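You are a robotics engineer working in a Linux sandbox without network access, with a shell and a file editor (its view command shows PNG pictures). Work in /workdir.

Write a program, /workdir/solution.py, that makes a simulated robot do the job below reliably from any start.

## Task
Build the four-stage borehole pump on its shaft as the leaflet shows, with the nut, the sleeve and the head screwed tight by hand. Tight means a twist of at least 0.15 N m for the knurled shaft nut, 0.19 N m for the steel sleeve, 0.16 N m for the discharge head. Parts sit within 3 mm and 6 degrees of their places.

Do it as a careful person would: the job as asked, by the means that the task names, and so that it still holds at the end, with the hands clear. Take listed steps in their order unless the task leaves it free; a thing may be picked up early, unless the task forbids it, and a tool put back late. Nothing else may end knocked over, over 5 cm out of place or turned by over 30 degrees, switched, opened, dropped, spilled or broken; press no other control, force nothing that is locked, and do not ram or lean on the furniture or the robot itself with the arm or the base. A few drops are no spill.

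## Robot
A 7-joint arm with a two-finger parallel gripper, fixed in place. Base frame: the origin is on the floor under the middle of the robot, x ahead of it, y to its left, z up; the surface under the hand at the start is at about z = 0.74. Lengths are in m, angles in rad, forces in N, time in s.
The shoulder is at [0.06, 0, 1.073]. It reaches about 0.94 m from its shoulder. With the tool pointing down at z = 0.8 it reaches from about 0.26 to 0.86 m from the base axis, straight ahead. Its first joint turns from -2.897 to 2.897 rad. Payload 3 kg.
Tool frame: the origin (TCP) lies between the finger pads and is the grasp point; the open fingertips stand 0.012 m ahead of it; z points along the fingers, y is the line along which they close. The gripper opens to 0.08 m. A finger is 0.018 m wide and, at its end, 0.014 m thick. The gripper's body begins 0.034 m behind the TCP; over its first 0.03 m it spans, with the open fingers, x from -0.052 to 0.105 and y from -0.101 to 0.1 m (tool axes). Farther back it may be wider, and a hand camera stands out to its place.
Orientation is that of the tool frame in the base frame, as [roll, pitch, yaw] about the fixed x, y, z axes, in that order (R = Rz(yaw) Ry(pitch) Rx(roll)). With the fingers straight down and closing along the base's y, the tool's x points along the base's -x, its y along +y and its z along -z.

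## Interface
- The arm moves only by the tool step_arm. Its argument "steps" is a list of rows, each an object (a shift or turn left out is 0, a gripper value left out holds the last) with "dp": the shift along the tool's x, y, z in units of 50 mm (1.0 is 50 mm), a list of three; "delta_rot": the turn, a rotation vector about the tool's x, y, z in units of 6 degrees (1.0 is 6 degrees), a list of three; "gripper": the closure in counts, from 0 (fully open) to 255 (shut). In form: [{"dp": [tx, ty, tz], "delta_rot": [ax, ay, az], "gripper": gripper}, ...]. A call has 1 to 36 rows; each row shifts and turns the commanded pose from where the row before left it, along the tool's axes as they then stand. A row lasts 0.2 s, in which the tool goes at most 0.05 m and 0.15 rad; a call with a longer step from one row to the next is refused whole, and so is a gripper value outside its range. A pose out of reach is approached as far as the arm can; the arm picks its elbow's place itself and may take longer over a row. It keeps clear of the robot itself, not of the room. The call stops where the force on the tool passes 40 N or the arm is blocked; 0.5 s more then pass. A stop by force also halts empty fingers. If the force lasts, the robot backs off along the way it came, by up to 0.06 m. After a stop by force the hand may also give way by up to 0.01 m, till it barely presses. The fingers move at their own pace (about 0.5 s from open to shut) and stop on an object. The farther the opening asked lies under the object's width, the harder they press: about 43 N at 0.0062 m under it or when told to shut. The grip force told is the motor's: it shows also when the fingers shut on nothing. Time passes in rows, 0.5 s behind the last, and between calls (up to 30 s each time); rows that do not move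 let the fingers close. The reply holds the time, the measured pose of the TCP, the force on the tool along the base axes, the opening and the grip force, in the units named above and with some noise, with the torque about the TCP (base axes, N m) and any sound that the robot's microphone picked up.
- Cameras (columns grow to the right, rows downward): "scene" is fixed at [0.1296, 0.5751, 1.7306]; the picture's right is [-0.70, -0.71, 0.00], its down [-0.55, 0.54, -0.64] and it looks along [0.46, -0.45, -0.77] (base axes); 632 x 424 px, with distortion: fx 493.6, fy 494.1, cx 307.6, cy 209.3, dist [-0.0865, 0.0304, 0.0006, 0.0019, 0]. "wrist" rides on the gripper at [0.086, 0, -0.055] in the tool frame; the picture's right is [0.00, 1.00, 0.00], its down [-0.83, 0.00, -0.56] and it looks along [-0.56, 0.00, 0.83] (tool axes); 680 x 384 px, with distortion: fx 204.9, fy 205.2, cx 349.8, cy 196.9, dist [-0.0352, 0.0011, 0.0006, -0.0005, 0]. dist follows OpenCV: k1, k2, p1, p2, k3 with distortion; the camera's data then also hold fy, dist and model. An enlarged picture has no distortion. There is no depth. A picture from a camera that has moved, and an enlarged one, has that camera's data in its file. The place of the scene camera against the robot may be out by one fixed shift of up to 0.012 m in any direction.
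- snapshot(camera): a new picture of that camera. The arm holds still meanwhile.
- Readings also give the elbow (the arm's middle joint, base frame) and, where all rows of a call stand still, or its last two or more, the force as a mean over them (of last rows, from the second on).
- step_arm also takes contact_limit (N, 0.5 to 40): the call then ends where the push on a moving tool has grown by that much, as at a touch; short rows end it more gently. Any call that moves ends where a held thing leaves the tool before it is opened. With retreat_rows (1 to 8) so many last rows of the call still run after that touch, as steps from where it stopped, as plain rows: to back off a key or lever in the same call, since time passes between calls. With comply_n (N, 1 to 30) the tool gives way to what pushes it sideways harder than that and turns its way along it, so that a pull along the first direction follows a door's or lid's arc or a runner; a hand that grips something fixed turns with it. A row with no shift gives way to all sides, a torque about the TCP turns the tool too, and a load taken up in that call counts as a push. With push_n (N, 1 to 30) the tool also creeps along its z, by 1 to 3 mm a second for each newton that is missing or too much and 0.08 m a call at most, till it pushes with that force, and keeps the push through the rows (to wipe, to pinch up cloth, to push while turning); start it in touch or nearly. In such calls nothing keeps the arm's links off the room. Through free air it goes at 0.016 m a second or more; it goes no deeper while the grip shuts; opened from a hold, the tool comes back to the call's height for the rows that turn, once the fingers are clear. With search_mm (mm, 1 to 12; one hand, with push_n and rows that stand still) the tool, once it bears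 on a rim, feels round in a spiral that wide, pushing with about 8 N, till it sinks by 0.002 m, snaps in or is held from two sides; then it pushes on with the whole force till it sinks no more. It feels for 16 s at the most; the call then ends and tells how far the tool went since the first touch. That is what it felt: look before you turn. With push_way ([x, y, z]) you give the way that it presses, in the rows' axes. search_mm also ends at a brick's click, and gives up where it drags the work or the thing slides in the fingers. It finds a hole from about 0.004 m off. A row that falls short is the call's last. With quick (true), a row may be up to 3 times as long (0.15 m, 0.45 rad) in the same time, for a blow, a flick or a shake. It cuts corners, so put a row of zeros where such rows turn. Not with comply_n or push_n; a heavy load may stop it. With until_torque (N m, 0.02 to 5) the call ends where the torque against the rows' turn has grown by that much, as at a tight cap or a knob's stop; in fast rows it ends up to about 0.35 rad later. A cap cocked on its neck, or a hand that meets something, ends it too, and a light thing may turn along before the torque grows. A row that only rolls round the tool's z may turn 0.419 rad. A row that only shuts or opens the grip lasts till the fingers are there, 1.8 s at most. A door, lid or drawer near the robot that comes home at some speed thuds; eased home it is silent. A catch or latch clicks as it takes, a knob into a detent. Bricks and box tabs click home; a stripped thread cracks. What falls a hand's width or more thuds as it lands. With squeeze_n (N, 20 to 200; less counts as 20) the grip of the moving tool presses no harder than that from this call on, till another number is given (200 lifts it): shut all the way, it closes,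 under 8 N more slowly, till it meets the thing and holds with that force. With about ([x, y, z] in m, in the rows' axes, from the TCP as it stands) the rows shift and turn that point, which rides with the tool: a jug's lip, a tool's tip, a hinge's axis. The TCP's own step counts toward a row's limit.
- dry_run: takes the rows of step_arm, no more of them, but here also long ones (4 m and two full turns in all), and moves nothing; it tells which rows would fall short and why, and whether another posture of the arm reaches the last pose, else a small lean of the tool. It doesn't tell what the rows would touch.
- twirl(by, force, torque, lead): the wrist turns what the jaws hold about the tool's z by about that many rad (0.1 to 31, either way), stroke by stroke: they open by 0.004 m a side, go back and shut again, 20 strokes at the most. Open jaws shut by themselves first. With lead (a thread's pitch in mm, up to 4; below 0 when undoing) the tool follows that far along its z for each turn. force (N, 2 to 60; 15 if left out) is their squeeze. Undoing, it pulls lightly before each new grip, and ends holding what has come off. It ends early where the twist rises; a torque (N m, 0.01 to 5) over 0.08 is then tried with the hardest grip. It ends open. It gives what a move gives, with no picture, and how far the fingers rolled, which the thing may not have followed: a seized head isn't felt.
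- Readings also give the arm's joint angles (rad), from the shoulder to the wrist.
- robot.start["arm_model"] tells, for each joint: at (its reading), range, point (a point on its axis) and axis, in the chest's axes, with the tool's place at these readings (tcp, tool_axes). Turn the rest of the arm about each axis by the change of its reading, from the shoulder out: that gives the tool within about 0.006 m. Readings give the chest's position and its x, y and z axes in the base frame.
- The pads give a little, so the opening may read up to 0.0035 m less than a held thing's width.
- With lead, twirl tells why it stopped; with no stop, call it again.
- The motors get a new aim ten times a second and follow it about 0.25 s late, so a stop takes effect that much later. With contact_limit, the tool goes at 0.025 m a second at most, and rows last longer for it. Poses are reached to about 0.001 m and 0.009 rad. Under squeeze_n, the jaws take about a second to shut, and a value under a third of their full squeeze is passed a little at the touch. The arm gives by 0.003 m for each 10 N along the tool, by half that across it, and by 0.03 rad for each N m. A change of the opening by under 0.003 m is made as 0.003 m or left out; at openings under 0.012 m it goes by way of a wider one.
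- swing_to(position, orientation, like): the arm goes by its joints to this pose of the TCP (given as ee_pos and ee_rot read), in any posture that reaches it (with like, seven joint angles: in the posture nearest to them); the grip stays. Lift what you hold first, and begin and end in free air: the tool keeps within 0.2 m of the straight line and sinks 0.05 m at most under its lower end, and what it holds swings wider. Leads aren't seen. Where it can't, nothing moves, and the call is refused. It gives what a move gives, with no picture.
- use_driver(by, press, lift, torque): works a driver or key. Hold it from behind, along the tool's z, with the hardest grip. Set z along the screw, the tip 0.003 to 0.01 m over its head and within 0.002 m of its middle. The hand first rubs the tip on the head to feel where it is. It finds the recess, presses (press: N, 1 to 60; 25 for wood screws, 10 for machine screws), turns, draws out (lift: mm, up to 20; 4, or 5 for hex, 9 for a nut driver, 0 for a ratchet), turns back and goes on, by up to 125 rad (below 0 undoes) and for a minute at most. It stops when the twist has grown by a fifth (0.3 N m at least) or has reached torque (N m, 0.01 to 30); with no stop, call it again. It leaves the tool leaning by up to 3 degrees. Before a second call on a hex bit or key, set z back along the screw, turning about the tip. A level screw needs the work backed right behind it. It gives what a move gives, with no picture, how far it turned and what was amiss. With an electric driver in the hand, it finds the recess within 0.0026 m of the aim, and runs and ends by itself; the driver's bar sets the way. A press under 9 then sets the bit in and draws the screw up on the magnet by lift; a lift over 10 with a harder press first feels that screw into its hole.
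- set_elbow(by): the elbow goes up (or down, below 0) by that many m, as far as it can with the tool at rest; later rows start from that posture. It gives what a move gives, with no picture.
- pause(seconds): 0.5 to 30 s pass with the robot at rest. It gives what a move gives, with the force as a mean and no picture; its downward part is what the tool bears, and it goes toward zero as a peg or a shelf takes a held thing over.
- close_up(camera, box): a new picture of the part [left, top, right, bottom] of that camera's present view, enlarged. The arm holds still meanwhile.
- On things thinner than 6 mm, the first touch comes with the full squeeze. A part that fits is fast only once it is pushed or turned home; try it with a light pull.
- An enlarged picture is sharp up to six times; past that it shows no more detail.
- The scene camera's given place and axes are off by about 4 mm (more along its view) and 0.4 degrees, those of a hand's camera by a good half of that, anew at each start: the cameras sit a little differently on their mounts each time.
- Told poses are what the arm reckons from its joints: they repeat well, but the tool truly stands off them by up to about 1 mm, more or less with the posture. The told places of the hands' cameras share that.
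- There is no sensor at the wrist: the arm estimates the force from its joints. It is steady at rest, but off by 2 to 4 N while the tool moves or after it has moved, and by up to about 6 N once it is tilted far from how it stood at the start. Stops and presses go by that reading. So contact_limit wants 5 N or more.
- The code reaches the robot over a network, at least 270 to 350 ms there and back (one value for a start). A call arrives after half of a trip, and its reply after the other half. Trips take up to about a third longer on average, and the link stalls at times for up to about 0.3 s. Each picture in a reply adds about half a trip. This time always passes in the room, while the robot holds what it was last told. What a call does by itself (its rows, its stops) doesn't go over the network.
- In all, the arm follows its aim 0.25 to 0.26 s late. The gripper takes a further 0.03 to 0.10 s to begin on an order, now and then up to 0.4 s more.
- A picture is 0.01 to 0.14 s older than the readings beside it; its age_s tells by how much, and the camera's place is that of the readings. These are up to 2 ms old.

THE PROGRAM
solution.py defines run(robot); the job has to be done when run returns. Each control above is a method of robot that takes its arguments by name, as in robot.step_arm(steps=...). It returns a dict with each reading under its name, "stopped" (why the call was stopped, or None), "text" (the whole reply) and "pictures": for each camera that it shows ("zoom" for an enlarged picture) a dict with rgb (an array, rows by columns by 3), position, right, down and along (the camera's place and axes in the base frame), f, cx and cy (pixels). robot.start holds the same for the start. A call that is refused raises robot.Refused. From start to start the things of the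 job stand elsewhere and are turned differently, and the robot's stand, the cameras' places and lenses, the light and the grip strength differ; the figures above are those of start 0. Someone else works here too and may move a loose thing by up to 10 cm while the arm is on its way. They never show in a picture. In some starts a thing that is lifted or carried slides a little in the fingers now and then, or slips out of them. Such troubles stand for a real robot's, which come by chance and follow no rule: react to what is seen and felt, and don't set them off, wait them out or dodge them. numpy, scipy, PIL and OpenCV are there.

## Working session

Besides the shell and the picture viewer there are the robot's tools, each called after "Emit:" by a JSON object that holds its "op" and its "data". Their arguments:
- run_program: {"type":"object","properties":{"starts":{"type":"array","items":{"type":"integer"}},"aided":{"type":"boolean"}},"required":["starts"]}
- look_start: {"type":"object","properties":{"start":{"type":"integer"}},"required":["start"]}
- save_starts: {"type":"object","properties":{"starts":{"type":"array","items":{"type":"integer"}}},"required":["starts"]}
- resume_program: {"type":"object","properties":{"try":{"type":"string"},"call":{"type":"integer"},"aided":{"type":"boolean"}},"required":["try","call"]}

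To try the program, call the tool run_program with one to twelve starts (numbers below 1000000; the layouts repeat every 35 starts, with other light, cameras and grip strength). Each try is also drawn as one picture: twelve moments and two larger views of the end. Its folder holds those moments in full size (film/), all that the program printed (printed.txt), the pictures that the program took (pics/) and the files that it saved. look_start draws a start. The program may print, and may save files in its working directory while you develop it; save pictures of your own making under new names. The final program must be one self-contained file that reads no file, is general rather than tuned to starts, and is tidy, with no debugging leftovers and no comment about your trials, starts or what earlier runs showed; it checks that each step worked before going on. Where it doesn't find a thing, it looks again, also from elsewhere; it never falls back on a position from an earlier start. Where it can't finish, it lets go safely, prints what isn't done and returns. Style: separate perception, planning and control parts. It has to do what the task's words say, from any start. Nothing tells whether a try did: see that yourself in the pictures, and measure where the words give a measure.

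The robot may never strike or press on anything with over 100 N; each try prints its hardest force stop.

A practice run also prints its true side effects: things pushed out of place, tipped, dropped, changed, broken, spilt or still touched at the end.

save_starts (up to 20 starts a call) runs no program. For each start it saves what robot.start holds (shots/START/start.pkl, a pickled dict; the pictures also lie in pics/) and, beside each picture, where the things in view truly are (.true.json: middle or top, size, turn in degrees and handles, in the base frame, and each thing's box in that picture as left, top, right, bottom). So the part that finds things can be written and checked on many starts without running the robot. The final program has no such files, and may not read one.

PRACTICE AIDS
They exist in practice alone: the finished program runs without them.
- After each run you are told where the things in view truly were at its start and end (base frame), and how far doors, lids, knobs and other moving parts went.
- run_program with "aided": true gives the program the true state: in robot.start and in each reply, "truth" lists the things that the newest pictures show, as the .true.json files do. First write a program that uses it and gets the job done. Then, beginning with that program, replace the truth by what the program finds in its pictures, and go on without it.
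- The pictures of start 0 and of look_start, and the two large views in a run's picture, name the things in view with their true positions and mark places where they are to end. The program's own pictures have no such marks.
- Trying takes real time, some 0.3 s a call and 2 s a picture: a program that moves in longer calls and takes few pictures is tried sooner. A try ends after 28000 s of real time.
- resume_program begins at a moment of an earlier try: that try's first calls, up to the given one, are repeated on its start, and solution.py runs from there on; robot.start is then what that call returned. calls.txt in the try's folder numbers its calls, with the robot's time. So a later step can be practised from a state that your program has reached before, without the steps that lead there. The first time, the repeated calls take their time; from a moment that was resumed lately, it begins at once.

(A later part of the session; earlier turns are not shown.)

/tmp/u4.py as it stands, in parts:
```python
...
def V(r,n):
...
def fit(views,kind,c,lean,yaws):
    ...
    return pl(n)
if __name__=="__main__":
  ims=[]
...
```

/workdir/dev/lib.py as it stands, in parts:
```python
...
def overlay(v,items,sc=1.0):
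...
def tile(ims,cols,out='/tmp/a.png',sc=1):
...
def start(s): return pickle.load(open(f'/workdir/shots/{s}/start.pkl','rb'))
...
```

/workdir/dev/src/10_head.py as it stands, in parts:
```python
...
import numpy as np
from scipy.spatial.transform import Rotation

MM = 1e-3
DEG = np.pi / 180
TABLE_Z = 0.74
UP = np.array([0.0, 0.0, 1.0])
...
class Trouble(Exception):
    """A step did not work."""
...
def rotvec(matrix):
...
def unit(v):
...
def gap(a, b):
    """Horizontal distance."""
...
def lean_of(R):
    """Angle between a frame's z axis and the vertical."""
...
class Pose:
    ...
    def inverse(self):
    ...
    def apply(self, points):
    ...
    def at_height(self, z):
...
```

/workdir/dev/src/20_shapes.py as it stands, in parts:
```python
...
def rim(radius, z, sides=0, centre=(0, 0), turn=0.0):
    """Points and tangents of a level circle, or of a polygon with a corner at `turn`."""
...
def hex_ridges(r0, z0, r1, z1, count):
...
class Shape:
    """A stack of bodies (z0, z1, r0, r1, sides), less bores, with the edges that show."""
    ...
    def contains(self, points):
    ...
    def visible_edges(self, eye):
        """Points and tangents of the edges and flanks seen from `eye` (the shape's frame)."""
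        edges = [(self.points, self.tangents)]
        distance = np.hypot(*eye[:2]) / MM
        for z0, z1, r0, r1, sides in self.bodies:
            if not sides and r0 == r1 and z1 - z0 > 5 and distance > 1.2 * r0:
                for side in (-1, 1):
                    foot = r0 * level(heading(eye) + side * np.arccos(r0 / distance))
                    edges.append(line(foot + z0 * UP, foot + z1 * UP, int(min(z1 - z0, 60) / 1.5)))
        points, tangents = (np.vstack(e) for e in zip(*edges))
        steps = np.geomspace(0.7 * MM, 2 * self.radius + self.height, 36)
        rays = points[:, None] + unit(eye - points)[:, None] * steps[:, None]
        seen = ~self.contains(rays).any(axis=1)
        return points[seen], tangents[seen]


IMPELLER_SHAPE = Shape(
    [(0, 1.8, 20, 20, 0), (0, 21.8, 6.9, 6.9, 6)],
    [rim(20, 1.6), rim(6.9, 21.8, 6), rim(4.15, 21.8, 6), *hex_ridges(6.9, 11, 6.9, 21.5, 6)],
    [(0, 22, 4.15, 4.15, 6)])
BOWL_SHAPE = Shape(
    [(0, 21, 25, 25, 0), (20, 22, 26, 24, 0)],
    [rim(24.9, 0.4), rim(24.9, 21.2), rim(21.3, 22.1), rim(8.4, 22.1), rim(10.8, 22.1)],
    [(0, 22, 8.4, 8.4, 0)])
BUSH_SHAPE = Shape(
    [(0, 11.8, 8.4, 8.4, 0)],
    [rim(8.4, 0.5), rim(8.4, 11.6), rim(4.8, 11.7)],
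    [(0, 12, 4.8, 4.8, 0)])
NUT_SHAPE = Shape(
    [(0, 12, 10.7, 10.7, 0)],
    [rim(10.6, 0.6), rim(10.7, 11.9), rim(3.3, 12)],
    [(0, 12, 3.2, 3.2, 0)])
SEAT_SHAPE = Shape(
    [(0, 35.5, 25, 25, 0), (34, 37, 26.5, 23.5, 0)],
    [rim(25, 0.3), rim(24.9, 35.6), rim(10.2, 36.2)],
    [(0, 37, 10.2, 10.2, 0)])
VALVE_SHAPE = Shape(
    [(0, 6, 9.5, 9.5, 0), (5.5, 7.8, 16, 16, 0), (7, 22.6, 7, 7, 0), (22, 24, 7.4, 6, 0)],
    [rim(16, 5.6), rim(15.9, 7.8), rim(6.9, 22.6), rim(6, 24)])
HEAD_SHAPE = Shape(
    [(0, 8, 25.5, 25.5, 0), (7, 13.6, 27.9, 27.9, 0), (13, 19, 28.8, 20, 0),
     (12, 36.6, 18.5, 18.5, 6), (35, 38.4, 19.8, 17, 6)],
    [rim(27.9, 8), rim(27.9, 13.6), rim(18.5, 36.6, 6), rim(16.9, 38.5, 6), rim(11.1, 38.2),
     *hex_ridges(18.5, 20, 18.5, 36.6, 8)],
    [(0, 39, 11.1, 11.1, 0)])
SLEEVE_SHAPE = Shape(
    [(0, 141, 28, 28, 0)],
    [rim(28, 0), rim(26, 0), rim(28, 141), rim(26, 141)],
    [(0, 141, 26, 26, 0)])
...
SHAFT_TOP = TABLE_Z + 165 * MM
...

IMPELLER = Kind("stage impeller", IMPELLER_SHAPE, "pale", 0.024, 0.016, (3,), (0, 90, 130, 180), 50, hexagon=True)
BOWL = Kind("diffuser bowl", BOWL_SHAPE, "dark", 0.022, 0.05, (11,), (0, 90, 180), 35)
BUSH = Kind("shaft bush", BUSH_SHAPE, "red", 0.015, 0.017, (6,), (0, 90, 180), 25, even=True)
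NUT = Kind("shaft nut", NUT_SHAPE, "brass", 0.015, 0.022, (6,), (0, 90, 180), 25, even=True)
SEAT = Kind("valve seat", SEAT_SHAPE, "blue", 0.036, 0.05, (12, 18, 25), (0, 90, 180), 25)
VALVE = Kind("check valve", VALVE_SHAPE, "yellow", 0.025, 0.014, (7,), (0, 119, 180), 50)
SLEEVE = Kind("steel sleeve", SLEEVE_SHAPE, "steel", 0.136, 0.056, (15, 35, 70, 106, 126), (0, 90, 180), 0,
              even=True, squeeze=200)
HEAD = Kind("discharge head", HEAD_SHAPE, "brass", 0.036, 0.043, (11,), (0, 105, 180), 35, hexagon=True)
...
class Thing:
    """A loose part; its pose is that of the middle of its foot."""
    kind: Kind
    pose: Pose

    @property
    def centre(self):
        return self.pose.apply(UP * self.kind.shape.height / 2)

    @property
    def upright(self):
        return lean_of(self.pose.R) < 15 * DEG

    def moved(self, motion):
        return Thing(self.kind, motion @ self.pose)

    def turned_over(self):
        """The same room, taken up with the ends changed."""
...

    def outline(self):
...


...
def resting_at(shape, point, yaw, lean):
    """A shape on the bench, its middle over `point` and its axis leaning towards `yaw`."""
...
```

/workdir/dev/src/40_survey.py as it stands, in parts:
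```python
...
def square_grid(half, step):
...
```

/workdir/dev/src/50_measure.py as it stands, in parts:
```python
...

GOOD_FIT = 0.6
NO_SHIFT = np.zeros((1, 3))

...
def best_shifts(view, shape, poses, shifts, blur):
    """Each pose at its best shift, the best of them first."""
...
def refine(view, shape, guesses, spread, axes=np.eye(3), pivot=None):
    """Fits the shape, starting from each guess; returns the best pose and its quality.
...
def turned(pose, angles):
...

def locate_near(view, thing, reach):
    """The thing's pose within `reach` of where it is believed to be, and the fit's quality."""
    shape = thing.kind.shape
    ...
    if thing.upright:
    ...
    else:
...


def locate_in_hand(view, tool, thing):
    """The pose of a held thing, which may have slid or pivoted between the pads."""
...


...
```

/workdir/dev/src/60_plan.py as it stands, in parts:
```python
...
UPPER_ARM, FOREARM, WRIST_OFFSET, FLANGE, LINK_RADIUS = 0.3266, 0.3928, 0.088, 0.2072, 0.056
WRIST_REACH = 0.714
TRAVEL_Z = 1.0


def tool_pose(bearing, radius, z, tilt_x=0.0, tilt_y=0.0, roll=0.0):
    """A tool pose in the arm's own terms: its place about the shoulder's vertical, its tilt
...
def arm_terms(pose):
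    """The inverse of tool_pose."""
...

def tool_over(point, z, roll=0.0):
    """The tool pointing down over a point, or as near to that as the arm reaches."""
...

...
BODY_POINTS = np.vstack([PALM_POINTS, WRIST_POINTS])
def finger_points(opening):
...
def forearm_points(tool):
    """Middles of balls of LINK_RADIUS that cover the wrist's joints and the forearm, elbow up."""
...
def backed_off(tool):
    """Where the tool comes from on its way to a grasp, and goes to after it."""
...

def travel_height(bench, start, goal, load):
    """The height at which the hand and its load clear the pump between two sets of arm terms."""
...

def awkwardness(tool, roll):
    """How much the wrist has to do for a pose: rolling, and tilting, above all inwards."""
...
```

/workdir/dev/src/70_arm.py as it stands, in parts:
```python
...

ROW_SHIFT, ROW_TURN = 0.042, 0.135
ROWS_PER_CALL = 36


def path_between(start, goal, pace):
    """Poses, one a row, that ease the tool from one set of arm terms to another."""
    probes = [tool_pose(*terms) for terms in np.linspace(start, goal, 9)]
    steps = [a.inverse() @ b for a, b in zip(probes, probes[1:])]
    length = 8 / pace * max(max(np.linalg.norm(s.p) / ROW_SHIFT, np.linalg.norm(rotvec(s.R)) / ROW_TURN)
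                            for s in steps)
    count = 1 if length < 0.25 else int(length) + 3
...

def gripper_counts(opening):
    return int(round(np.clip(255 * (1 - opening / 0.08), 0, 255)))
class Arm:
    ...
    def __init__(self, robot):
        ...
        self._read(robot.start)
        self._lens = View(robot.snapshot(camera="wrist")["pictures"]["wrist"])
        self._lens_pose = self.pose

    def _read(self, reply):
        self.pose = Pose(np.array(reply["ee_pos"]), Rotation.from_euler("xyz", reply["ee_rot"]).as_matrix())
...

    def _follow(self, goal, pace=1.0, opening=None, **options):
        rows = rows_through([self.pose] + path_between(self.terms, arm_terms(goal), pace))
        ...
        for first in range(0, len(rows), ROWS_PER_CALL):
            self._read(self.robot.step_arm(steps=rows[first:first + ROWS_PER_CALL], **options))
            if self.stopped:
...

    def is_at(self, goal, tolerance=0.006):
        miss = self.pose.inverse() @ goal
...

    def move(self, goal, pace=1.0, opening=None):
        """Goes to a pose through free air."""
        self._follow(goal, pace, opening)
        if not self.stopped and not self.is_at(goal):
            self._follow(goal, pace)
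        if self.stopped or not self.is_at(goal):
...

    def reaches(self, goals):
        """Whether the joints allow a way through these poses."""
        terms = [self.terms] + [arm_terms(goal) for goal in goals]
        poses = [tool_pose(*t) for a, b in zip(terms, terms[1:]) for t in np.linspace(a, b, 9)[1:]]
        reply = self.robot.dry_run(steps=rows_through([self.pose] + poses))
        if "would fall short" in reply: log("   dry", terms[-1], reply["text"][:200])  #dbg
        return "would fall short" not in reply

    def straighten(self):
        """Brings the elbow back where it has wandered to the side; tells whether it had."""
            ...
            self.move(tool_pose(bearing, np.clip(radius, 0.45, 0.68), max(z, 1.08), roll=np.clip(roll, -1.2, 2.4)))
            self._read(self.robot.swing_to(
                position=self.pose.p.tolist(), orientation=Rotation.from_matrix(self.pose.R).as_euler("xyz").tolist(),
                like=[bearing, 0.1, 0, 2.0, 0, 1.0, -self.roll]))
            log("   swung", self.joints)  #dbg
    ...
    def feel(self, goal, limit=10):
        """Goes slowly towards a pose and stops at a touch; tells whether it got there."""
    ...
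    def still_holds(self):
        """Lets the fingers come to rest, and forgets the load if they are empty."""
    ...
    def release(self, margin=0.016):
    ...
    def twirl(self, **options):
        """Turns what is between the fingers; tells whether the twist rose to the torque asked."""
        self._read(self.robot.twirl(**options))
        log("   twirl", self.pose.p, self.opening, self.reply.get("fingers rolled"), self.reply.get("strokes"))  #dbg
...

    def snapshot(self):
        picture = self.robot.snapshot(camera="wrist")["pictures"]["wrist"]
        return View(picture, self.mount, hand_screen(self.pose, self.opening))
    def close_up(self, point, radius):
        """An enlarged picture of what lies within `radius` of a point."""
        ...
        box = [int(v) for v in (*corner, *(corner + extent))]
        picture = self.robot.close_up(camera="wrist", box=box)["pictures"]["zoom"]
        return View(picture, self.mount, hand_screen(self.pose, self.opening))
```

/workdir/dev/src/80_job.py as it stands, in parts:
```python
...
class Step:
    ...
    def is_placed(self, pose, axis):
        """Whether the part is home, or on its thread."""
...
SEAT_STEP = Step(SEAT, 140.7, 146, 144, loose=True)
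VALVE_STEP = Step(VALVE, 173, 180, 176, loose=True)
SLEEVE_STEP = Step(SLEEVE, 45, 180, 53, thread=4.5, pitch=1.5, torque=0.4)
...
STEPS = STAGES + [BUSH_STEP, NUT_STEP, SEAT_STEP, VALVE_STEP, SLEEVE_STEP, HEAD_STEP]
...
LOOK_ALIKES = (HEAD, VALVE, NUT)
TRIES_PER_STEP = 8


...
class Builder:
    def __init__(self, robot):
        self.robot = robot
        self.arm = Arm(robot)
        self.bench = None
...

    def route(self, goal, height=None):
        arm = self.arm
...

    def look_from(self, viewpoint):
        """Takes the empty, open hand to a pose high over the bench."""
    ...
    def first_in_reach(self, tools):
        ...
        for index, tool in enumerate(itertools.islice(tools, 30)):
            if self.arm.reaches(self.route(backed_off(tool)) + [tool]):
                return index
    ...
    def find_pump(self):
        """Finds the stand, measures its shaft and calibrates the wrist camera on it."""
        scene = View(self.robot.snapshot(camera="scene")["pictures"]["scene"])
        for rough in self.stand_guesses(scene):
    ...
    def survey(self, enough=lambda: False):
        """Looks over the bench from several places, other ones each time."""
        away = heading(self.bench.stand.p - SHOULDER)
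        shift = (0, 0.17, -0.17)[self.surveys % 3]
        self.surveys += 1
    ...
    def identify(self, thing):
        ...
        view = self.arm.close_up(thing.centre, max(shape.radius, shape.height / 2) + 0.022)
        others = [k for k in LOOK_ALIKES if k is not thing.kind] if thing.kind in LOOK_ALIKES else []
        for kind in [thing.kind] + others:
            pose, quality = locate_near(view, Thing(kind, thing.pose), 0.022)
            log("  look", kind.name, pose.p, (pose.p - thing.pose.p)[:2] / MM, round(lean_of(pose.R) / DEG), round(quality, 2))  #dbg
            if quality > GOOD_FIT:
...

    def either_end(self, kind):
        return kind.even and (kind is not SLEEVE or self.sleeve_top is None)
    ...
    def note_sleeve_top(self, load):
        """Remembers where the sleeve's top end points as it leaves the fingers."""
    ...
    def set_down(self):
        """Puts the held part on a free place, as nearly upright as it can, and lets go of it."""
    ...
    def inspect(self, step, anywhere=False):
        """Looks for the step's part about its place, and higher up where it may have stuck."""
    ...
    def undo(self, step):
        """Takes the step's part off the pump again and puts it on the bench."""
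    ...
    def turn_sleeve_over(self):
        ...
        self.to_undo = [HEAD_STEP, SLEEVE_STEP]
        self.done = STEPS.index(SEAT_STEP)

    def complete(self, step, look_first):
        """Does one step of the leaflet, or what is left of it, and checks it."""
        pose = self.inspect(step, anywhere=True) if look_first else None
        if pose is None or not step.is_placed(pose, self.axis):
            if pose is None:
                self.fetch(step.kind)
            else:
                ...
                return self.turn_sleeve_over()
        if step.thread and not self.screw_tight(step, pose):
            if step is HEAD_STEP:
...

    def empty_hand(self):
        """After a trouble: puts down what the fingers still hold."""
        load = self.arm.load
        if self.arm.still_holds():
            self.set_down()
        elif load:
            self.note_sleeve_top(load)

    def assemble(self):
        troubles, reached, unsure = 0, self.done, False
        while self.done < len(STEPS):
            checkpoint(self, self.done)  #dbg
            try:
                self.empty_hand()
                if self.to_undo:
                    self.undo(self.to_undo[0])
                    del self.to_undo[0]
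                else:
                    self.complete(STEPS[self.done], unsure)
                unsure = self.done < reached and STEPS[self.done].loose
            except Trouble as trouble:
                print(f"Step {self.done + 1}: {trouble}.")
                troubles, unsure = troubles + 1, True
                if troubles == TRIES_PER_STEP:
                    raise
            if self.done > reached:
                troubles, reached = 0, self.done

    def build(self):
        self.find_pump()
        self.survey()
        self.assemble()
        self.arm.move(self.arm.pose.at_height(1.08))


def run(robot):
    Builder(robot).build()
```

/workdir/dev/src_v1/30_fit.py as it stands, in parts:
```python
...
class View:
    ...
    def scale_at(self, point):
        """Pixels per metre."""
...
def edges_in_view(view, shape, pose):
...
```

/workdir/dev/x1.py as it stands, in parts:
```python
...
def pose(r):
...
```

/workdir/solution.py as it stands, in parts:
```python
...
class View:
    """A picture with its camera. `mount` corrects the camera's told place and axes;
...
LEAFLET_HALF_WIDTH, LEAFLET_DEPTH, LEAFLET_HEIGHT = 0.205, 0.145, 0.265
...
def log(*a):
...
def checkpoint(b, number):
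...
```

View /tmp/a.png

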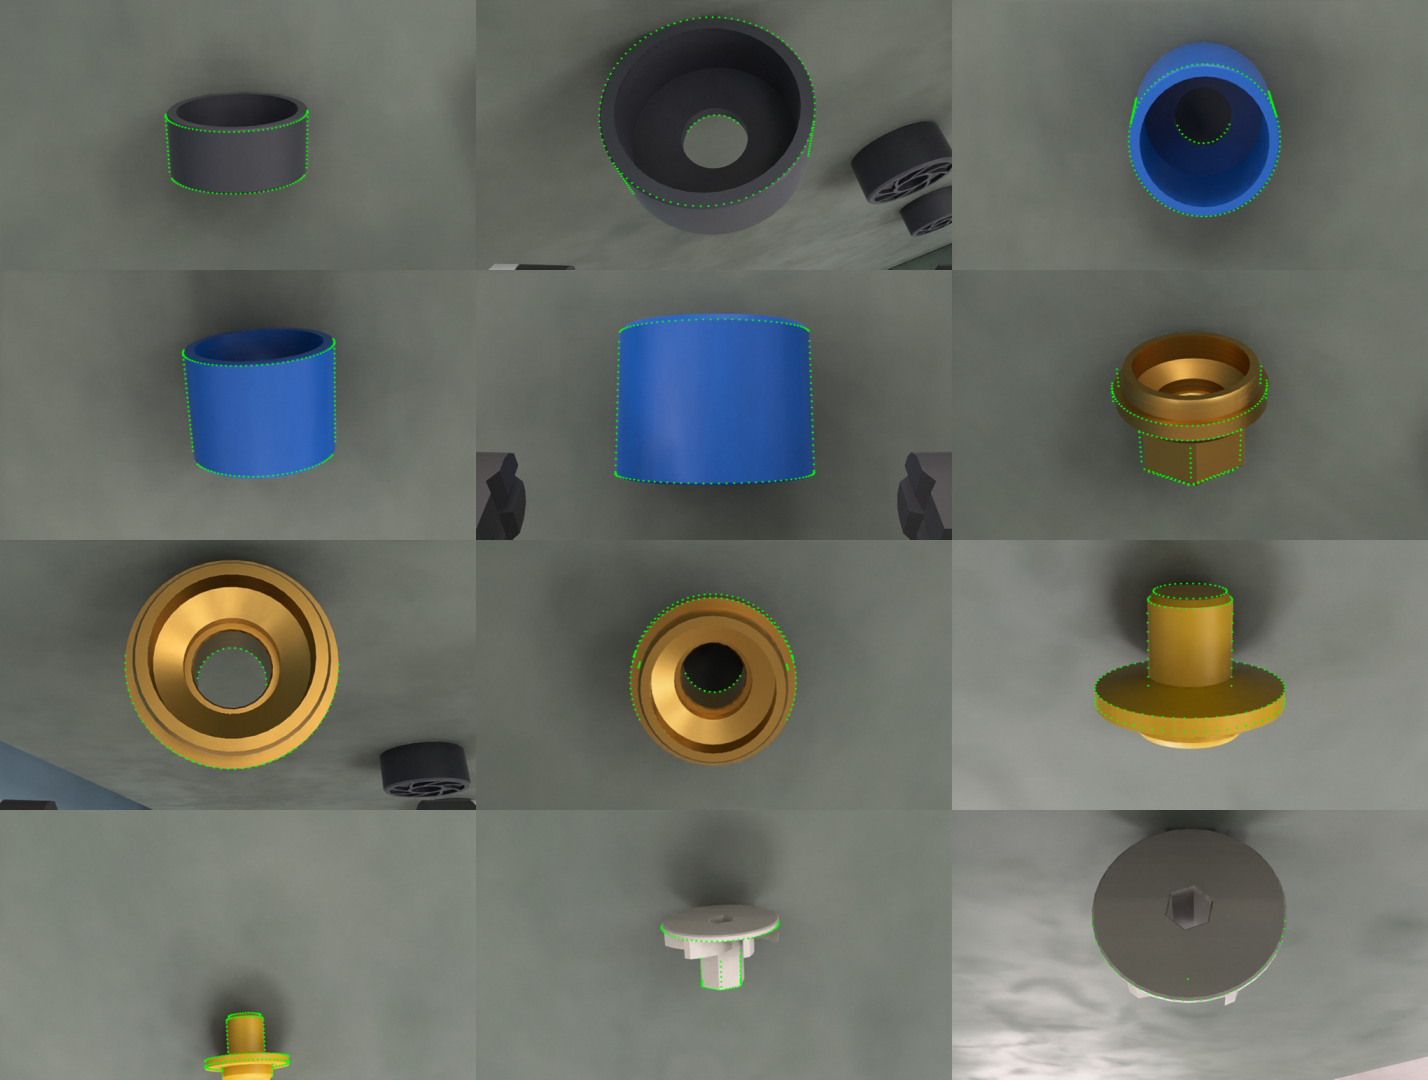

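```bash
cd /workdir && python3 - <<'E'
f='dev/src/20_shapes.py'; s=open(f).read()
a=s.index("IMPELLER_SHAPE = "); b=s.index("SLEEVE_SHAPE = ")
s=s[:a]+'''IMPELLER_SHAPE = Shape(
    [(0, 1.8, 20, 20, 0), (0, 21.8, 6.9, 6.9, 6)],
    [rim(20, 1.6), rim(6.9, 21.8, 6), rim(4.15, 21.8, 6), *hex_ridges(6.9, 11, 6.9, 21.5, 6),
     rim(19.5, -0.2), rim(4.3, -0.1, 6)],
    [(0, 22, 4.15, 4.15, 6)])
BOWL_SHAPE = Shape(
    [(0, 21, 25, 25, 0), (20, 22, 26, 24, 0)],
    [rim(24.9, 0.4), rim(24.9, 21.2), rim(21.3, 22.1), rim(8.4, 22.1), rim(10.8, 22.1),
     rim(24.4, -0.1), rim(21.4, 0), rim(8.6, 18.9)],
    [(0, 22, 8.4, 8.4, 0), (0, 19, 21.4, 21.4, 0)])
BUSH_SHAPE = Shape(
    [(0, 11.8, 8.4, 8.4, 0)],
    [rim(8.4, 0.5), rim(8.4, 11.6), rim(4.8, 11.7), rim(7.9, -0.1), rim(4.8, 0)],
    [(0, 12, 4.8, 4.8, 0)])
NUT_SHAPE = Shape(
    [(0, 12, 10.7, 10.7, 0)],
    [rim(10.6, 0.6), rim(10.7, 11.9), rim(3.3, 12), rim(10.2, -0.1), rim(3.3, 0)],
    [(0, 12, 3.2, 3.2, 0)])
SEAT_SHAPE = Shape(
    [(0, 35.5, 25, 25, 0), (34, 37, 26.5, 23.5, 0)],
    [rim(25, 0.3), rim(24.9, 35.6), rim(10.2, 36.2), rim(24.5, -0.1), rim(21.5, 0), rim(10.3, 34.4)],
    [(0, 37, 10.2, 10.2, 0), (0, 34.5, 21.5, 21.5, 0)])
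VALVE_SHAPE = Shape(
    [(0, 5, 10, 10, 0), (4.9, 7.8, 16, 16, 0), (7.5, 9.8, 15, 7, 0), (9.8, 22.6, 7, 7, 0), (22, 24, 7.4, 6, 0)],
    [rim(15.9, 5), rim(15.9, 7.8), rim(6.9, 22.6), rim(6, 24), rim(10, 1.4), rim(8.6, 0)])
HEAD_SHAPE = Shape(
    [(0, 8, 25.5, 25.5, 0), (7.8, 13.6, 27.9, 27.9, 0), (13, 19, 28.8, 20, 0),
     (12, 36.6, 18.5, 18.5, 6), (35, 38.4, 19.8, 17, 6)],
    [rim(27.9, 7.9), rim(27.9, 13.6), rim(18.5, 36.6, 6), rim(16.9, 38.5, 6), rim(11.1, 38.2),
     *hex_ridges(18.5, 20, 18.5, 36.6, 8), rim(24, 0), rim(20.8, 0), rim(20.8, 8.6), rim(11.2, 18.5)],
    [(0, 39, 11.1, 11.1, 0), (0, 9, 20.8, 20.8, 0), (8.8, 13.5, 20.8, 13.2, 0), (13, 18.5, 13.2, 12, 0)])
'''+s[b:]
s=s.replace("(0, 90, 130, 180), 50","(0, 90, 132, 180), 50")
open(f,'w').write(s)
f='dev/src/50_measure.py'; s=open(f).read()
a=s.index("def locate_near"); b=s.index("def locate_in_hand")
s=s[:a]+'''def spun(kind, poses):
    """These poses, with each turn of the part's hexagon if it has one."""
    return [p for pose in poses for p in turned(pose, np.arange(-30, 30, 10) * DEG if kind.hexagon else [0])]


def locate_near(view, thing, reach):
    """The thing's pose within `reach` of where it is believed to be, and the fit's quality."""
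    kind, middle = thing.kind, Pose(thing.centre)
    shifts = square_grid(reach, max(2.5 / view.scale_at(thing.centre), reach / 50))
    swings = [0] if thing.on_end else np.arange(-9, 10, 3) * DEG
    poses = [pose @ middle.inverse() @ thing.pose for pose in turned(middle, swings)]
    guesses = best_shifts(view, kind.shape, spun(kind, poses), shifts, 2.5)[:3]
    return refine(view, kind.shape, guesses, [0.003, 0.003, 0, 0, 0, 0.1 * (kind.hexagon or not thing.on_end)])


def locate_resting(view, kind, point, lean, reach):
    """The pose of a part that rests near a point at this lean, whichever way it points."""
    shape = kind.shape
    yaws = [0] if lean in (0, 180) else np.arange(0, 180 if kind.even else 360, 10) * DEG
    poses = [resting_at(shape, point, yaw, lean * DEG) for yaw in yaws]
    if len(poses) > 1:
        poses = best_shifts(view, shape, poses, square_grid(reach, 5 / view.scale_at(point)), 4.0)[:4]
        reach = 0.003
    return max((locate_near(view, Thing(kind, pose), reach) for pose in poses), key=lambda fit: fit[1])


'''+s[b:]
open(f,'w').write(s)
f='dev/src/20_shapes.py'; s=open(f).read()
s=s.replace('''    def moved(self''','''    @property
    def on_end(self):
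        return abs(self.pose.R[2, 2]) > np.cos(15 * DEG)

    def moved(self''')
open(f,'w').write(s)
E
cat > /tmp/u5.py <<'E'
exec(open('/tmp/u4.py').read().split("if __name__")[0])
import time,re
cases=[(BOWL,23,126,90),(SEAT,23,186,180),(SEAT,23,157,90),(HEAD,24,128,105),(HEAD,24,153,180),(IMPELLER,23,66,90),(IMPELLER,23,93,132),(VALVE,25,70,119),(NUT,25,102,90),(NUT,25,125,0),(BUSH,25,153,0),
(IMPELLER,23,42,0),(BOWL,23,97,0),(SEAT,23,137,0),(VALVE,24,43,0),(HEAD,24,105,0),(BUSH,24,157,0),(NUT,25,80,0),(BOWL,25,160,0)]
ims=[]
for kind,r,n,lean in cases:
    v=V(r,n); d=v.pose.R@np.r_[(v.size/2-v.centre)/v.focal,1]; pt=v.pose.p+d*(TABLE_Z+.015-v.pose.p[2])/d[2]
    t0=time.time(); res={l:locate_resting(v,kind,pt,l,.04 if n in(93,70) else .022) for l in kind.rests}
    b=max(res,key=lambda l:res[l][1])
    print(kind.name,r,n,lean,{l:(round(q,2),len(edges_in_view(v,kind.shape,p)[0])) for l,(p,q) in res.items()},round(time.time()-t0,1))
    ims.append(overlay(v,[(kind.shape,res[b][0])]))
tile(ims,5,sc=.45)
E
python3 /tmp/u5.py
```

```text
diffuser bowl 23 126 90 {0: (0.22, 330), 90: (0.94, 300), 180: (0.22, 362)} 2.1
valve seat 23 186 180 {0: (0.77, 267), 90: (0.45, 212), 180: (0.99, 383)} 2.4
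valve seat 23 157 90 {0: (0.31, 264), 90: (0.99, 314), 180: (0.38, 384)} 2.4
discharge head 24 128 105 {0: (0.45, 334), 105: (0.86, 366), 180: (0.4, 404)} 4.0
discharge head 24 153 180 {0: (0.54, 335), 105: (0.43, 365), 180: (0.95, 406)} 5.0
stage impeller 23 66 90 {0: (0.25, 184), 90: (0.78, 189), 132: (0.29, 179), 180: (0.19, 186)} 7.3
stage impeller 23 93 132 {0: (0.35, 148), 90: (0.35, 91), 132: (0.85, 137), 180: (0.48, 116)} 15.2
check valve 25 70 119 {0: (0.52, 175), 119: (0.86, 155), 180: (0.47, 148)} 5.8
shaft nut 25 102 90 {0: (0.52, 118), 90: (0.76, 128), 180: (0.5, 154)} 1.1
shaft nut 25 125 0 {0: (0.95, 120), 90: (0.52, 126), 180: (0.9, 156)} 1.1
shaft bush 25 153 0 {0: (1.0, 122), 90: (0.69, 126), 180: (1.0, 158)} 1.1
stage impeller 23 42 0 {0: (0.92, 179), 90: (0.57, 171), 132: (0.58, 169), 180: (0.58, 167)} 7.2
diffuser bowl 23 97 0 {0: (0.84, 331), 90: (0.35, 336), 180: (0.77, 362)} 2.2
valve seat 23 137 0 {0: (0.89, 265), 90: (0.38, 324), 180: (0.6, 383)} 2.5
check valve 24 43 0 {0: (0.94, 176), 119: (0.5, 169), 180: (0.74, 148)} 2.0
discharge head 24 105 0 {0: (0.94, 336), 105: (0.46, 365), 180: (0.53, 409)} 4.5
shaft bush 24 157 0 {0: (1.0, 122), 90: (0.73, 128), 180: (1.0, 158)} 1.1
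shaft nut 25 80 0 {0: (0.91, 120), 90: (0.57, 127), 180: (0.93, 156)} 1.2
diffuser bowl 25 160 0 {0: (0.85, 331), 90: (0.39, 324), 180: (0.78, 361)} 2.2
```

View /tmp/a.png

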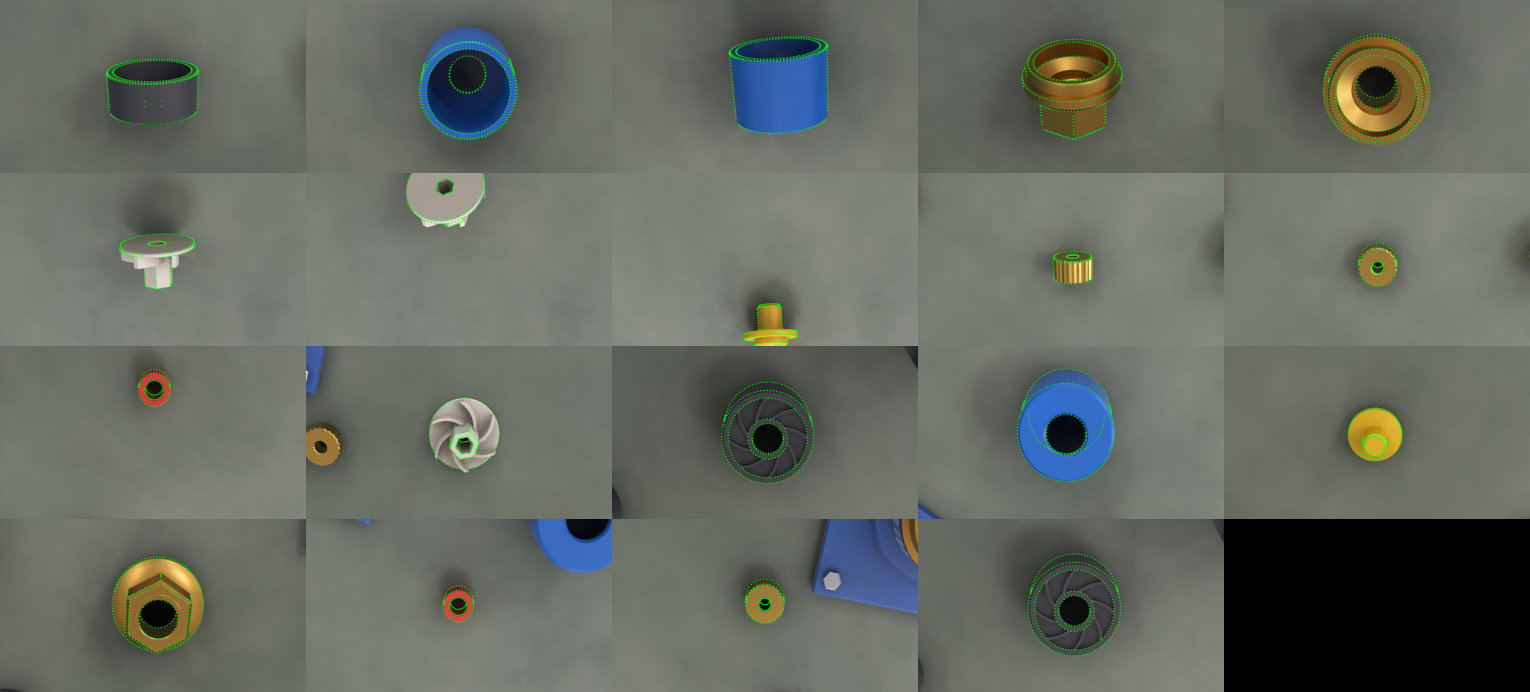

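```bash
cd /workdir && python3 - <<'E'
def sub(f,*pairs):
    s=open(f).read()
    for a,b in pairs:
        if isinstance(a,tuple):
            i=s.index(a[0]); j=s.index(a[1],i) if a[1] else len(s); s=s[:i]+b+s[j:]
        else:
            assert a in s,a
            s=s.replace(a,b)
    open(f,'w').write(s)
open('dev/sub.py','w').write('''def sub(f,*pairs):
    f='/workdir/dev/src/'+f; s=open(f).read()
    for a,b in pairs:
        if isinstance(a,tuple):
            i=s.index(a[0]); j=s.index(a[1],i) if a[1] else len(s); s=s[:i]+b+s[j:]
        else:
            assert a in s,a
            s=s.replace(a,b)
    open(f,'w').write(s)
''')
sub('dev/src/20_shapes.py',
(("        steps = np.geomspace","IMPELLER_SHAPE = "),'''        ways = unit(eye - points)
        rays = points[:, None] + ways[:, None] * self._probes(points, ways)[..., None]
        seen = ~self.contains(rays).any(axis=1)
        return points[seen], tangents[seen]

    def _probes(self, points, ways):
        """Distances along rays at which to test for the shape: some spread out, and those at
        which the rays pass just under the bodies' end faces and flanks."""
        z0, z1, r0, r1, _ = np.array(self.bodies, float).T * MM
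        spread = np.tile(np.geomspace(0.7 * MM, 2 * self.radius + self.height, 20), (len(points), 1))
        faces = (np.r_[z0 + 0.6 * MM, z1 - 0.6 * MM] - points[:, 2:]) / (ways[:, 2:] + 1e-9)
        a, b, c = ((u * v)[:, :2].sum(axis=1)[:, None] for u, v in ((ways, ways), (ways, points), (points, points)))
        root = np.sqrt(np.maximum(b * b - a * (c - (np.minimum(r0, r1) - MM) ** 2), 0))
        return np.maximum(np.hstack([spread, faces, (root - b) / (a + 1e-9), (-root - b) / (a + 1e-9)]), 0.7 * MM)


'''))
sub('dev/src/50_measure.py',
("GOOD_FIT = 0.6\n","GOOD_FIT, SURE_FIT = 0.6, 0.8\n"),
("def locate_in_hand",'''def recognise(view, believed, kinds, reach):
    """What is really near a thing's believed place: a part of one of these kinds, standing or
    tipped over. None if nothing fits."""
    def at_rest(kind, lean):
        ray = believed.centre - view.pose.p
        middle = resting_at(kind.shape, believed.centre, 0, lean * DEG).apply(UP * kind.shape.height / 2)
        point = view.pose.p + ray * (middle[2] - view.pose.p[2]) / ray[2]
        pose, quality = locate_resting(view, kind, point, lean, reach)
        return Thing(kind, pose), quality - 0.06 * (lean > 0)

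    pose, quality = locate_near(view, believed, reach)
    fits = [(Thing(believed.kind, pose), quality)]
    for on_end, kind in itertools.product((True, False), kinds):
        fits += [at_rest(kind, lean) for lean in kind.rests
                 if (lean % 180 == 0) == on_end and not (kind.even and lean == 180)]
        if max(quality for _, quality in fits) > SURE_FIT:
            break
    thing, quality = max(fits, key=lambda fit: fit[1])
    log("  look", thing.kind.name, thing.centre, (thing.centre - believed.centre)[:2] / MM, round(lean_of(thing.pose.R) / DEG), [round(q, 2) for _, q in fits])  #dbg
    return thing if quality > GOOD_FIT else None


def locate_in_hand'''))
sub('dev/src/60_plan.py',
(("def travel_height","def awkwardness"),'''def skyline(bench, points, margin):
    """The height of what may stand under these points, or within `margin` of that."""
    heights = np.full(len(points), TABLE_Z + 2 * HEAD_SHAPE.radius)
    towers = [(bench.stand.p, max(bench.stack_top, SHAFT_TOP))] + [
        (t.centre, t.outline()[:, 2].max()) for t in bench.things if t.kind is SLEEVE]
    for middle, top in towers:
        over = np.linalg.norm((points - middle)[:, :2], axis=1) < SLEEVE_SHAPE.radius + margin
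        heights = np.maximum(heights, top * over)
    if bench.leaflet:
        x, y, _ = bench.leaflet.inverse().apply(points).T
        face = TABLE_Z + LEAFLET_HEIGHT * np.minimum((x + margin) / LEAFLET_DEPTH, 1)
        heights = np.maximum(heights, face * (np.abs(y) < LEAFLET_HALF_WIDTH + margin))
    return heights


def passing_height(bench, tool, load):
    """The least height of the tool at which hand, load and forearm pass over everything."""
    hand = np.vstack([BODY_POINTS, finger_points(0.08)] + ([load.outline()] if load else []))
    return tool.p[2] + 0.011 + max((skyline(bench, points, size + 0.03) + size - points[:, 2]).max()
                                   for points, size in ((tool.apply(hand), 0), (forearm_points(tool), LINK_RADIUS)))


def plan_crossing(bench, start, goal, load, height=None):
    """Poses that lead across the bench, from over one set of arm terms to over another: at the
    height given, else high with an empty hand and no higher than need be with a load."""
    terms = np.linspace(start, goal, len(path_along([start, goal], 0.5)) + 1)
    if height:
        heights = np.full(len(terms), height)
    else:
        heights = np.array([passing_height(bench, tool_pose(*t).at_height(0.9), load) for t in terms])
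        heights = np.maximum(maximum_filter1d(heights, 3), 0 if load else TRAVEL_Z)
    heights[[0, -1]] = np.maximum(heights[[0, -1]], [start[2], goal[2]])
    terms[:, 2] = np.minimum(np.maximum.accumulate(heights), np.maximum.accumulate(heights[::-1])[::-1])
    return [tool_pose(*t) for t in terms]


'''),
("def tool_over(",'''def path_along(corners, pace):
    """Poses, one a row, that ease the tool along a chain of arm terms."""
    fine = np.vstack([np.linspace(a, b, 8, endpoint=False) for a, b in zip(corners, corners[1:])] + [corners[-1]])
    steps = steps_between([tool_pose(*terms) for terms in fine])
    rows = np.cumsum([0] + [max(np.linalg.norm(s.p) / ROW_SHIFT, np.linalg.norm(rotvec(s.R)) / ROW_TURN, 1e-9)
                            for s in steps]) / pace
    count = 1 if rows[-1] < 0.25 else int(rows[-1]) + 3
    speeds = np.minimum(np.minimum(np.arange(count) + 1, count - np.arange(count)), 3)
    return [tool_pose(*(np.interp(row, rows, column) for column in fine.T))
            for row in rows[-1] * np.cumsum(speeds) / speeds.sum()]


def steps_between(poses):
    return [a.inverse() @ b for a, b in zip(poses, poses[1:])]


def tool_over('''),
("TRAVEL_Z = 1.0\n","TRAVEL_Z = 1.0\nROW_SHIFT, ROW_TURN = 0.042, 0.135\n"))
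sub('dev/src/10_head.py',("from scipy.spatial","from scipy.ndimage import maximum_filter1d\nfrom scipy.spatial"))
sub('dev/src/70_arm.py',
(("ROW_SHIFT, ROW_TURN","def gripper_counts"),'''ROWS_PER_CALL = 36


def rows_through(poses):
    return [{"dp": (s.p / 0.05).tolist(), "delta_rot": (rotvec(s.R) / (6 * DEG)).tolist()}
            for s in steps_between(poses)]


'''),
('''        self._lens = View(robot.snapshot(camera="wrist")["pictures"]["wrist"])
''','''        self._lens = self.snapshot()
'''),
("    def _read(self",'''    def _ask(self, control, **arguments):
        try:
            return getattr(self.robot, control)(**arguments)
        except self.robot.Refused as refusal:
            raise Trouble(f"the robot refused a call ({refusal})") from refusal

    def _read(self'''),
(("    def _follow","    def is_at"),'''    def _follow(self, goal, pace=1.0, opening=None, via=(), **options):
        rows = rows_through([self.pose] + path_along([self.terms, *map(arm_terms, [*via, goal])], pace))
        if opening is not None:
            rows[-min(len(rows), 6)]["gripper"] = gripper_counts(opening)
        for first in range(0, len(rows), ROWS_PER_CALL):
            self._read(self._ask("step_arm", steps=rows[first:first + ROWS_PER_CALL], **options))
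            if self.stopped:
                break

'''),
('''    def move(self, goal, pace=1.0, opening=None):
        """Goes to a pose through free air."""
        self._follow(goal, pace, opening)
        if not self.stopped and not self.is_at(goal):
''','''    def move(self, goal, pace=1.0, opening=None, via=()):
        """Goes to a pose through free air."""
        self._follow(goal, pace, opening, via)
        if not self.stopped and not self.is_at(goal) and self.is_at(goal, 0.04):
'''),
(("    def route(","    def straighten"),'''    def reaches(self, goals):
        """Whether the joints allow a way through these poses."""
        path = path_along([self.terms, *map(arm_terms, goals)], 1.0)
        path = path[::-(len(path) // ROWS_PER_CALL + 1)][::-1]
        reply = self._ask("dry_run", steps=rows_through([self.pose] + path))
        if "would fall short" in reply: log("   dry", arm_terms(goals[-1]), reply["text"][:200])  #dbg
        return "would fall short" not in reply

'''),
('''self._read(self.robot.swing_to(
                position=self.pose.p.tolist(), orientation=Rotation.from_matrix(self.pose.R).as_euler("xyz").tolist(),
                like=[bearing, 0.1, 0, 2.0, 0, 1.0, -self.roll]))''','''self._read(self._ask("swing_to", position=self.pose.p.tolist(),
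                                 orientation=Rotation.from_matrix(self.pose.R).as_euler("xyz").tolist(),
                                 like=[bearing, 0.1, 0, 2.0, 0, 1.0, -self.roll]))'''),
("self.robot.step_arm(steps",'self._ask("step_arm", steps'),
("self.robot.twirl(**",'self._ask("twirl", **'),
('''    def snapshot(self):
        picture = self.robot.snapshot(camera="wrist")''','''    def scene(self):
        return View(self._ask("snapshot", camera="scene")["pictures"]["scene"])

    def snapshot(self):
        picture = self._ask("snapshot", camera="wrist")'''),
('self.robot.close_up(camera','self._ask("close_up", camera'),
)
sub('dev/src/80_job.py',
("        self.robot = robot\n",""),
('View(self.robot.snapshot(camera="scene")["pictures"]["scene"])','self.arm.scene()'),
(("    def route(","    def look_from"),'''    def crossing(self, goal, height=None):
        """The way across the bench to over a goal; none is needed for a goal straight above or below."""
        arm, terms = self.arm, arm_terms(goal)
        if gap(goal.p, arm.pose.p) < 0.015 and np.abs(terms - arm.terms)[3:].max() < 0.2:
            return []
        return plan_crossing(self.bench, arm.terms, terms, arm.load, height)

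    def go(self, goal, height=None, opening=None):
        """Goes up, across and down to a pose."""
        arm, way = self.arm, self.crossing(goal, height)
        pace = CARRYING_PACE if arm.load else 1.0
        if way:
            if not arm.is_at(way[0]):
                arm.move(way[0], pace)
            arm.move(way[-1], pace, opening, via=way[1:-1])
        if not way or not arm.is_at(goal, 0.004):
            arm.move(goal, pace, opening)

'''),
("self.arm.reaches(self.route(backed_off(tool)) + [tool])","self.arm.reaches(self.crossing(backed_off(tool)) + [backed_off(tool), tool])"),
("TRIES_PER_STEP = 8\n","CARRYING_PACE = 0.7\nTRIES_PER_STEP = 8\n"),
("(0, 0.17, -0.17)[self.surveys % 3]","(0, 0.17, -0.17, 0.55, -0.4)[self.surveys % 5]"),
(("        others = [k for k","    def either_end"),'''        others = [k for k in LOOK_ALIKES if k is not thing.kind] if thing.kind in LOOK_ALIKES else []
        return recognise(view, thing, [thing.kind] + others, 0.022)

'''),
('''        pose = self.inspect(step, anywhere=True) if look_first else None
''','''        pose = self.inspect(step, anywhere=True) if look_first else None
        if look_first and pose is None and step in (VALVE_STEP, SLEEVE_STEP) and not self.loose_parts_stand():
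            return
'''),
("    def complete(self",'''    def loose_parts_stand(self):
        """Checks the loose parts that are on the pump by now, and goes back to one that is not."""
        for index, step in enumerate(STEPS[:self.done]):
            if step.loose:
                pose = self.inspect(step)
                if pose is None or not step.is_placed(pose, self.axis):
                    self.done = index
                    return False
        return True

    def complete(self'''),
("        self.done = STEPS.index(SEAT_STEP)\n","        self.done = STEPS.index(SLEEVE_STEP)\n"),
('''        if step.thread and not self.screw_tight''','''        if step is SLEEVE_STEP: self.inspect(VALVE_STEP)  #dbg
        if step.thread and not self.screw_tight'''),
(("    def empty_hand",None),'''    def empty_hand(self):
        """After a trouble: puts down what the fingers still hold, or looks where it has fallen."""
        load = self.arm.load
        if self.arm.still_holds():
            self.set_down()
        elif load:
            self.note_sleeve_top(load)
            self.survey()

    def assemble(self):
        troubles, reached, unsure = 0, self.done, False
        while self.done < len(STEPS):
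            checkpoint(self, self.done)  #dbg
            try:
                self.empty_hand()
                if self.to_undo:
                    self.undo(self.to_undo[0])
                    del self.to_undo[0]
                else:
                    self.complete(STEPS[self.done], unsure)
                unsure = self.done < reached
            except Trouble as trouble:
                print(f"Step {self.done + 1}: {trouble}.")
                troubles, unsure = troubles + 1, True
                if troubles == TRIES_PER_STEP:
                    raise
            if self.done > reached:
                troubles, reached = 0, self.done

    def withdraw(self):
        """Lets go of anything that is still held, on the bench, and lifts the hand clear."""
        arm = self.arm
        if arm.still_holds():
            try:
                self.set_down()
            except Trouble:
                arm.feel(arm.pose.at_height(TABLE_Z), limit=8)
                arm.release()
        self.go(arm.pose.at_height(max(arm.pose.p[2], 1.08)))


def run(robot):
    builder = Builder(robot)
    try:
        builder.find_pump()
        builder.survey()
        builder.assemble()
        print("The pump is built.")
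    except Trouble as trouble:
        left = ", ".join(step.kind.name for step in STEPS[builder.done:])
        print(f"Stopped because {trouble}. Not done: {left}.")
    try:
        builder.withdraw()
    except Trouble as trouble:
        print(f"The hand could not be withdrawn: {trouble}.")
'''))
E
python3 /tmp/u5.py; python3 dev/build.py dev; python3 -m pyflakes solution.py 2>&1 | head
```

```text
diffuser bowl 23 126 90 {0: (0.23, 316), 90: (0.95, 297), 180: (0.26, 361)} 2.1
valve seat 23 186 180 {0: (0.76, 213), 90: (0.47, 205), 180: (0.99, 384)} 2.5
valve seat 23 157 90 {0: (0.33, 212), 90: (0.98, 315), 180: (0.38, 384)} 2.5
discharge head 24 128 105 {0: (0.48, 329), 105: (0.84, 365), 180: (0.38, 402)} 4.4
discharge head 24 153 180 {0: (0.54, 330), 105: (0.45, 364), 180: (0.95, 406)} 5.0
stage impeller 23 66 90 {0: (0.24, 185), 90: (0.78, 189), 132: (0.31, 156), 180: (0.2, 167)} 6.6
stage impeller 23 93 132 {0: (0.36, 148), 90: (0.36, 92), 132: (0.88, 133), 180: (0.51, 111)} 15.1
check valve 25 70 119 {0: (0.52, 177), 119: (0.86, 155), 180: (0.48, 149)} 5.9
shaft nut 25 102 90 {0: (0.52, 118), 90: (0.76, 128), 180: (0.5, 154)} 1.1
shaft nut 25 125 0 {0: (0.97, 118), 90: (0.52, 126), 180: (0.92, 154)} 1.1
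shaft bush 25 153 0 {0: (1.0, 122), 90: (0.69, 126), 180: (1.0, 158)} 1.0
stage impeller 23 42 0 {0: (0.92, 179), 90: (0.55, 170), 132: (0.59, 148), 180: (0.62, 161)} 6.9
diffuser bowl 23 97 0 {0: (0.85, 316), 90: (0.39, 322), 180: (0.77, 362)} 2.3
valve seat 23 137 0 {0: (1.0, 214), 90: (0.36, 206), 180: (0.6, 384)} 2.5
check valve 24 43 0 {0: (0.94, 178), 119: (0.5, 169), 180: (0.74, 148)} 2.0
discharge head 24 105 0 {0: (0.94, 330), 105: (0.46, 365), 180: (0.53, 405)} 4.7
shaft bush 24 157 0 {0: (1.0, 122), 90: (0.73, 128), 180: (1.0, 158)} 1.1
shaft nut 25 80 0 {0: (0.91, 120), 90: (0.57, 127), 180: (0.93, 156)} 1.1
diffuser bowl 25 160 0 {0: (0.85, 316), 90: (0.38, 322), 180: (0.78, 361)} 2.4
python3.13: No module named pyflakes
```

Emit:
{"op": "run_program", "data": {"starts": [1,2]}}

```text
start 1: the program ran to its end; ended at 1815 s after 405 calls; force stops 0; side effects: none; picture: runs/026_start1/film.png
truly, at the start (base frame, m): stage impeller middle [0.43, 0.338, 0.751], turned 95.0 degrees; diffuser bowl middle [0.532, 0.357, 0.751], turned 31.0 degrees; stage impeller middle [0.19, 0.396, 0.751], turned 77.0 degrees; diffuser bowl middle [0.653, 0.322, 0.751], turned -137.0 degrees; stage impeller middle [0.328, 0.602, 0.751], turned 143.0 degrees; diffuser bowl middle [0.333, 0.379, 0.751], turned 134.0 degrees; stage impeller middle [0.259, 0.432, 0.751], turned 111.0 degrees; diffuser bowl middle [0.69, 0.237, 0.751], turned -164.0 degrees; shaft bush middle [0.589, 0.581, 0.746], turned 170.0 degrees; valve seat middle [0.301, 0.809, 0.758], turned 29.0 degrees; check valve middle [0.42, 0.554, 0.752], turned 115.0 degrees; knurled shaft nut middle [0.539, 0.534, 0.746], turned -105.0 degrees; steel sleeve middle [0.778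, 0.343, 0.768], turned 129.0 degrees; discharge head middle [0.603, 0.486, 0.759], turned 64.0 degrees
truly, at the end (base frame, m): diffuser bowl middle [0.464, 0.463, 0.804], turned 49.0 degrees; stage impeller middle [0.463, 0.463, 0.871], turned 69.0 degrees; diffuser bowl middle [0.463, 0.463, 0.848], turned -122.0 degrees; diffuser bowl middle [0.463, 0.464, 0.826], turned 129.0 degrees; diffuser bowl middle [0.464, 0.464, 0.87], turned -139.0 degrees; shaft bush middle [0.462, 0.463, 0.888], turned 169.0 degrees; valve seat middle [0.301, 0.809, 0.758], turned 29.0 degrees; check valve middle [0.42, 0.554, 0.752], turned 115.0 degrees; knurled shaft nut middle [0.463, 0.463, 0.9], turned -89.0 degrees; steel sleeve middle [0.778, 0.343, 0.768], turned 129.0 degrees; discharge head middle [0.603, 0.486, 0.759], turned 64.0 degrees; leaflet middle [0.656, 0.734, 0.873], turned -47.0 degrees
] 0.18896286721281935 0.92
[400 1745 p92]    feel [-0.0718  0.6914  0.135 ] [ 0.8 -1.3  1.5]
[401 1746 p92]    settle [ 0.0282 -0.5086  0.435 ] [0.3982 0.1618 0.2314]
[402 1811 p92]    twirl [0.4631 0.4633 0.9061] 0.0332 16.232 6
[404 1812 p93]   on pump [-0.0334 -0.1048  0.0261] 0.21462864808244342 0.95
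Step 10: the shaft nut does not come tight.
Stopped because the shaft nut does not come tight. Not done: shaft nut, valve seat, check valve, steel sleeve, discharge head.
END [405, 1814.7, 93]

start 2: the program ran to its end; ended at 1566 s after 518 calls; force stops 0; side effects: none; picture: runs/026_start2/film.png
truly, at the start (base frame, m): stage impeller middle [0.65, -0.171, 0.751], turned -155.0 degrees; diffuser bowl middle [0.588, -0.407, 0.751], turned -130.0 degrees; stage impeller middle [0.48, 0.219, 0.751], turned 85.0 degrees; diffuser bowl middle [0.421, -0.25, 0.751], turned -109.0 degrees; stage impeller middle [0.669, 0.155, 0.751], turned 80.0 degrees; diffuser bowl middle [0.78, -0.309, 0.751], turned -109.0 degrees; stage impeller middle [0.442, -0.009, 0.751], turned 16.0 degrees; diffuser bowl middle [0.524, -0.163, 0.751], turned 7.0 degrees; shaft bush middle [0.717, 0.079, 0.746], turned 62.0 degrees; valve seat middle [0.579, 0.219, 0.758], turned -45.0 degrees; check valve middle [0.53, 0.05, 0.752], turned -60.0 degrees; knurled shaft nut middle [0.789, 0.002, 0.746], turned 39.0 degrees; steel sleeve middle [0.555, -0.293, 0.768], turned -154.0 degrees; discharge head middle [0.755, -0.112, 0.759], turned -133.0 degrees
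truly, at the end (base frame, m): valve seat middle [0.605, -0.05, 0.899], turned -68.0 degrees; check valve middle [0.605, -0.049, 0.925], turned -74.0 degrees; steel sleeve middle [0.605, -0.05, 0.856], turned 145.0 degrees; discharge head middle [0.605, -0.05, 0.939], turned -133.0 degrees; leaflet middle [0.933, 0.046, 0.873], turned -91.0 degrees
1616 -0.4139  0.3556] 0.23217791045876246 0.96
[512 1535 p101]    feel [0.0799 0.5225 0.5444] [-0.7 -1.2  1.9]
[514 1537 p101]    settle [0.0799 0.5225 0.9444] [-0.3918 -0.0889  0.3397]
[515 1562 p101]    ! the twist at the wrist rose to the torque asked for None [ 0.6048 -0.0494  0.9559] [ 0.1 -0.2 -0.1] 0.0652
[515 1562 p101]    twirl [ 0.6048 -0.0494  0.9559] 0.0652 1.204 3
[517 1563 p102]   on pump [ 0.228   0.0605 -0.1057] 0.49305954480138664 0.95
The pump is built.
END [518, 1565.4, 102]
```

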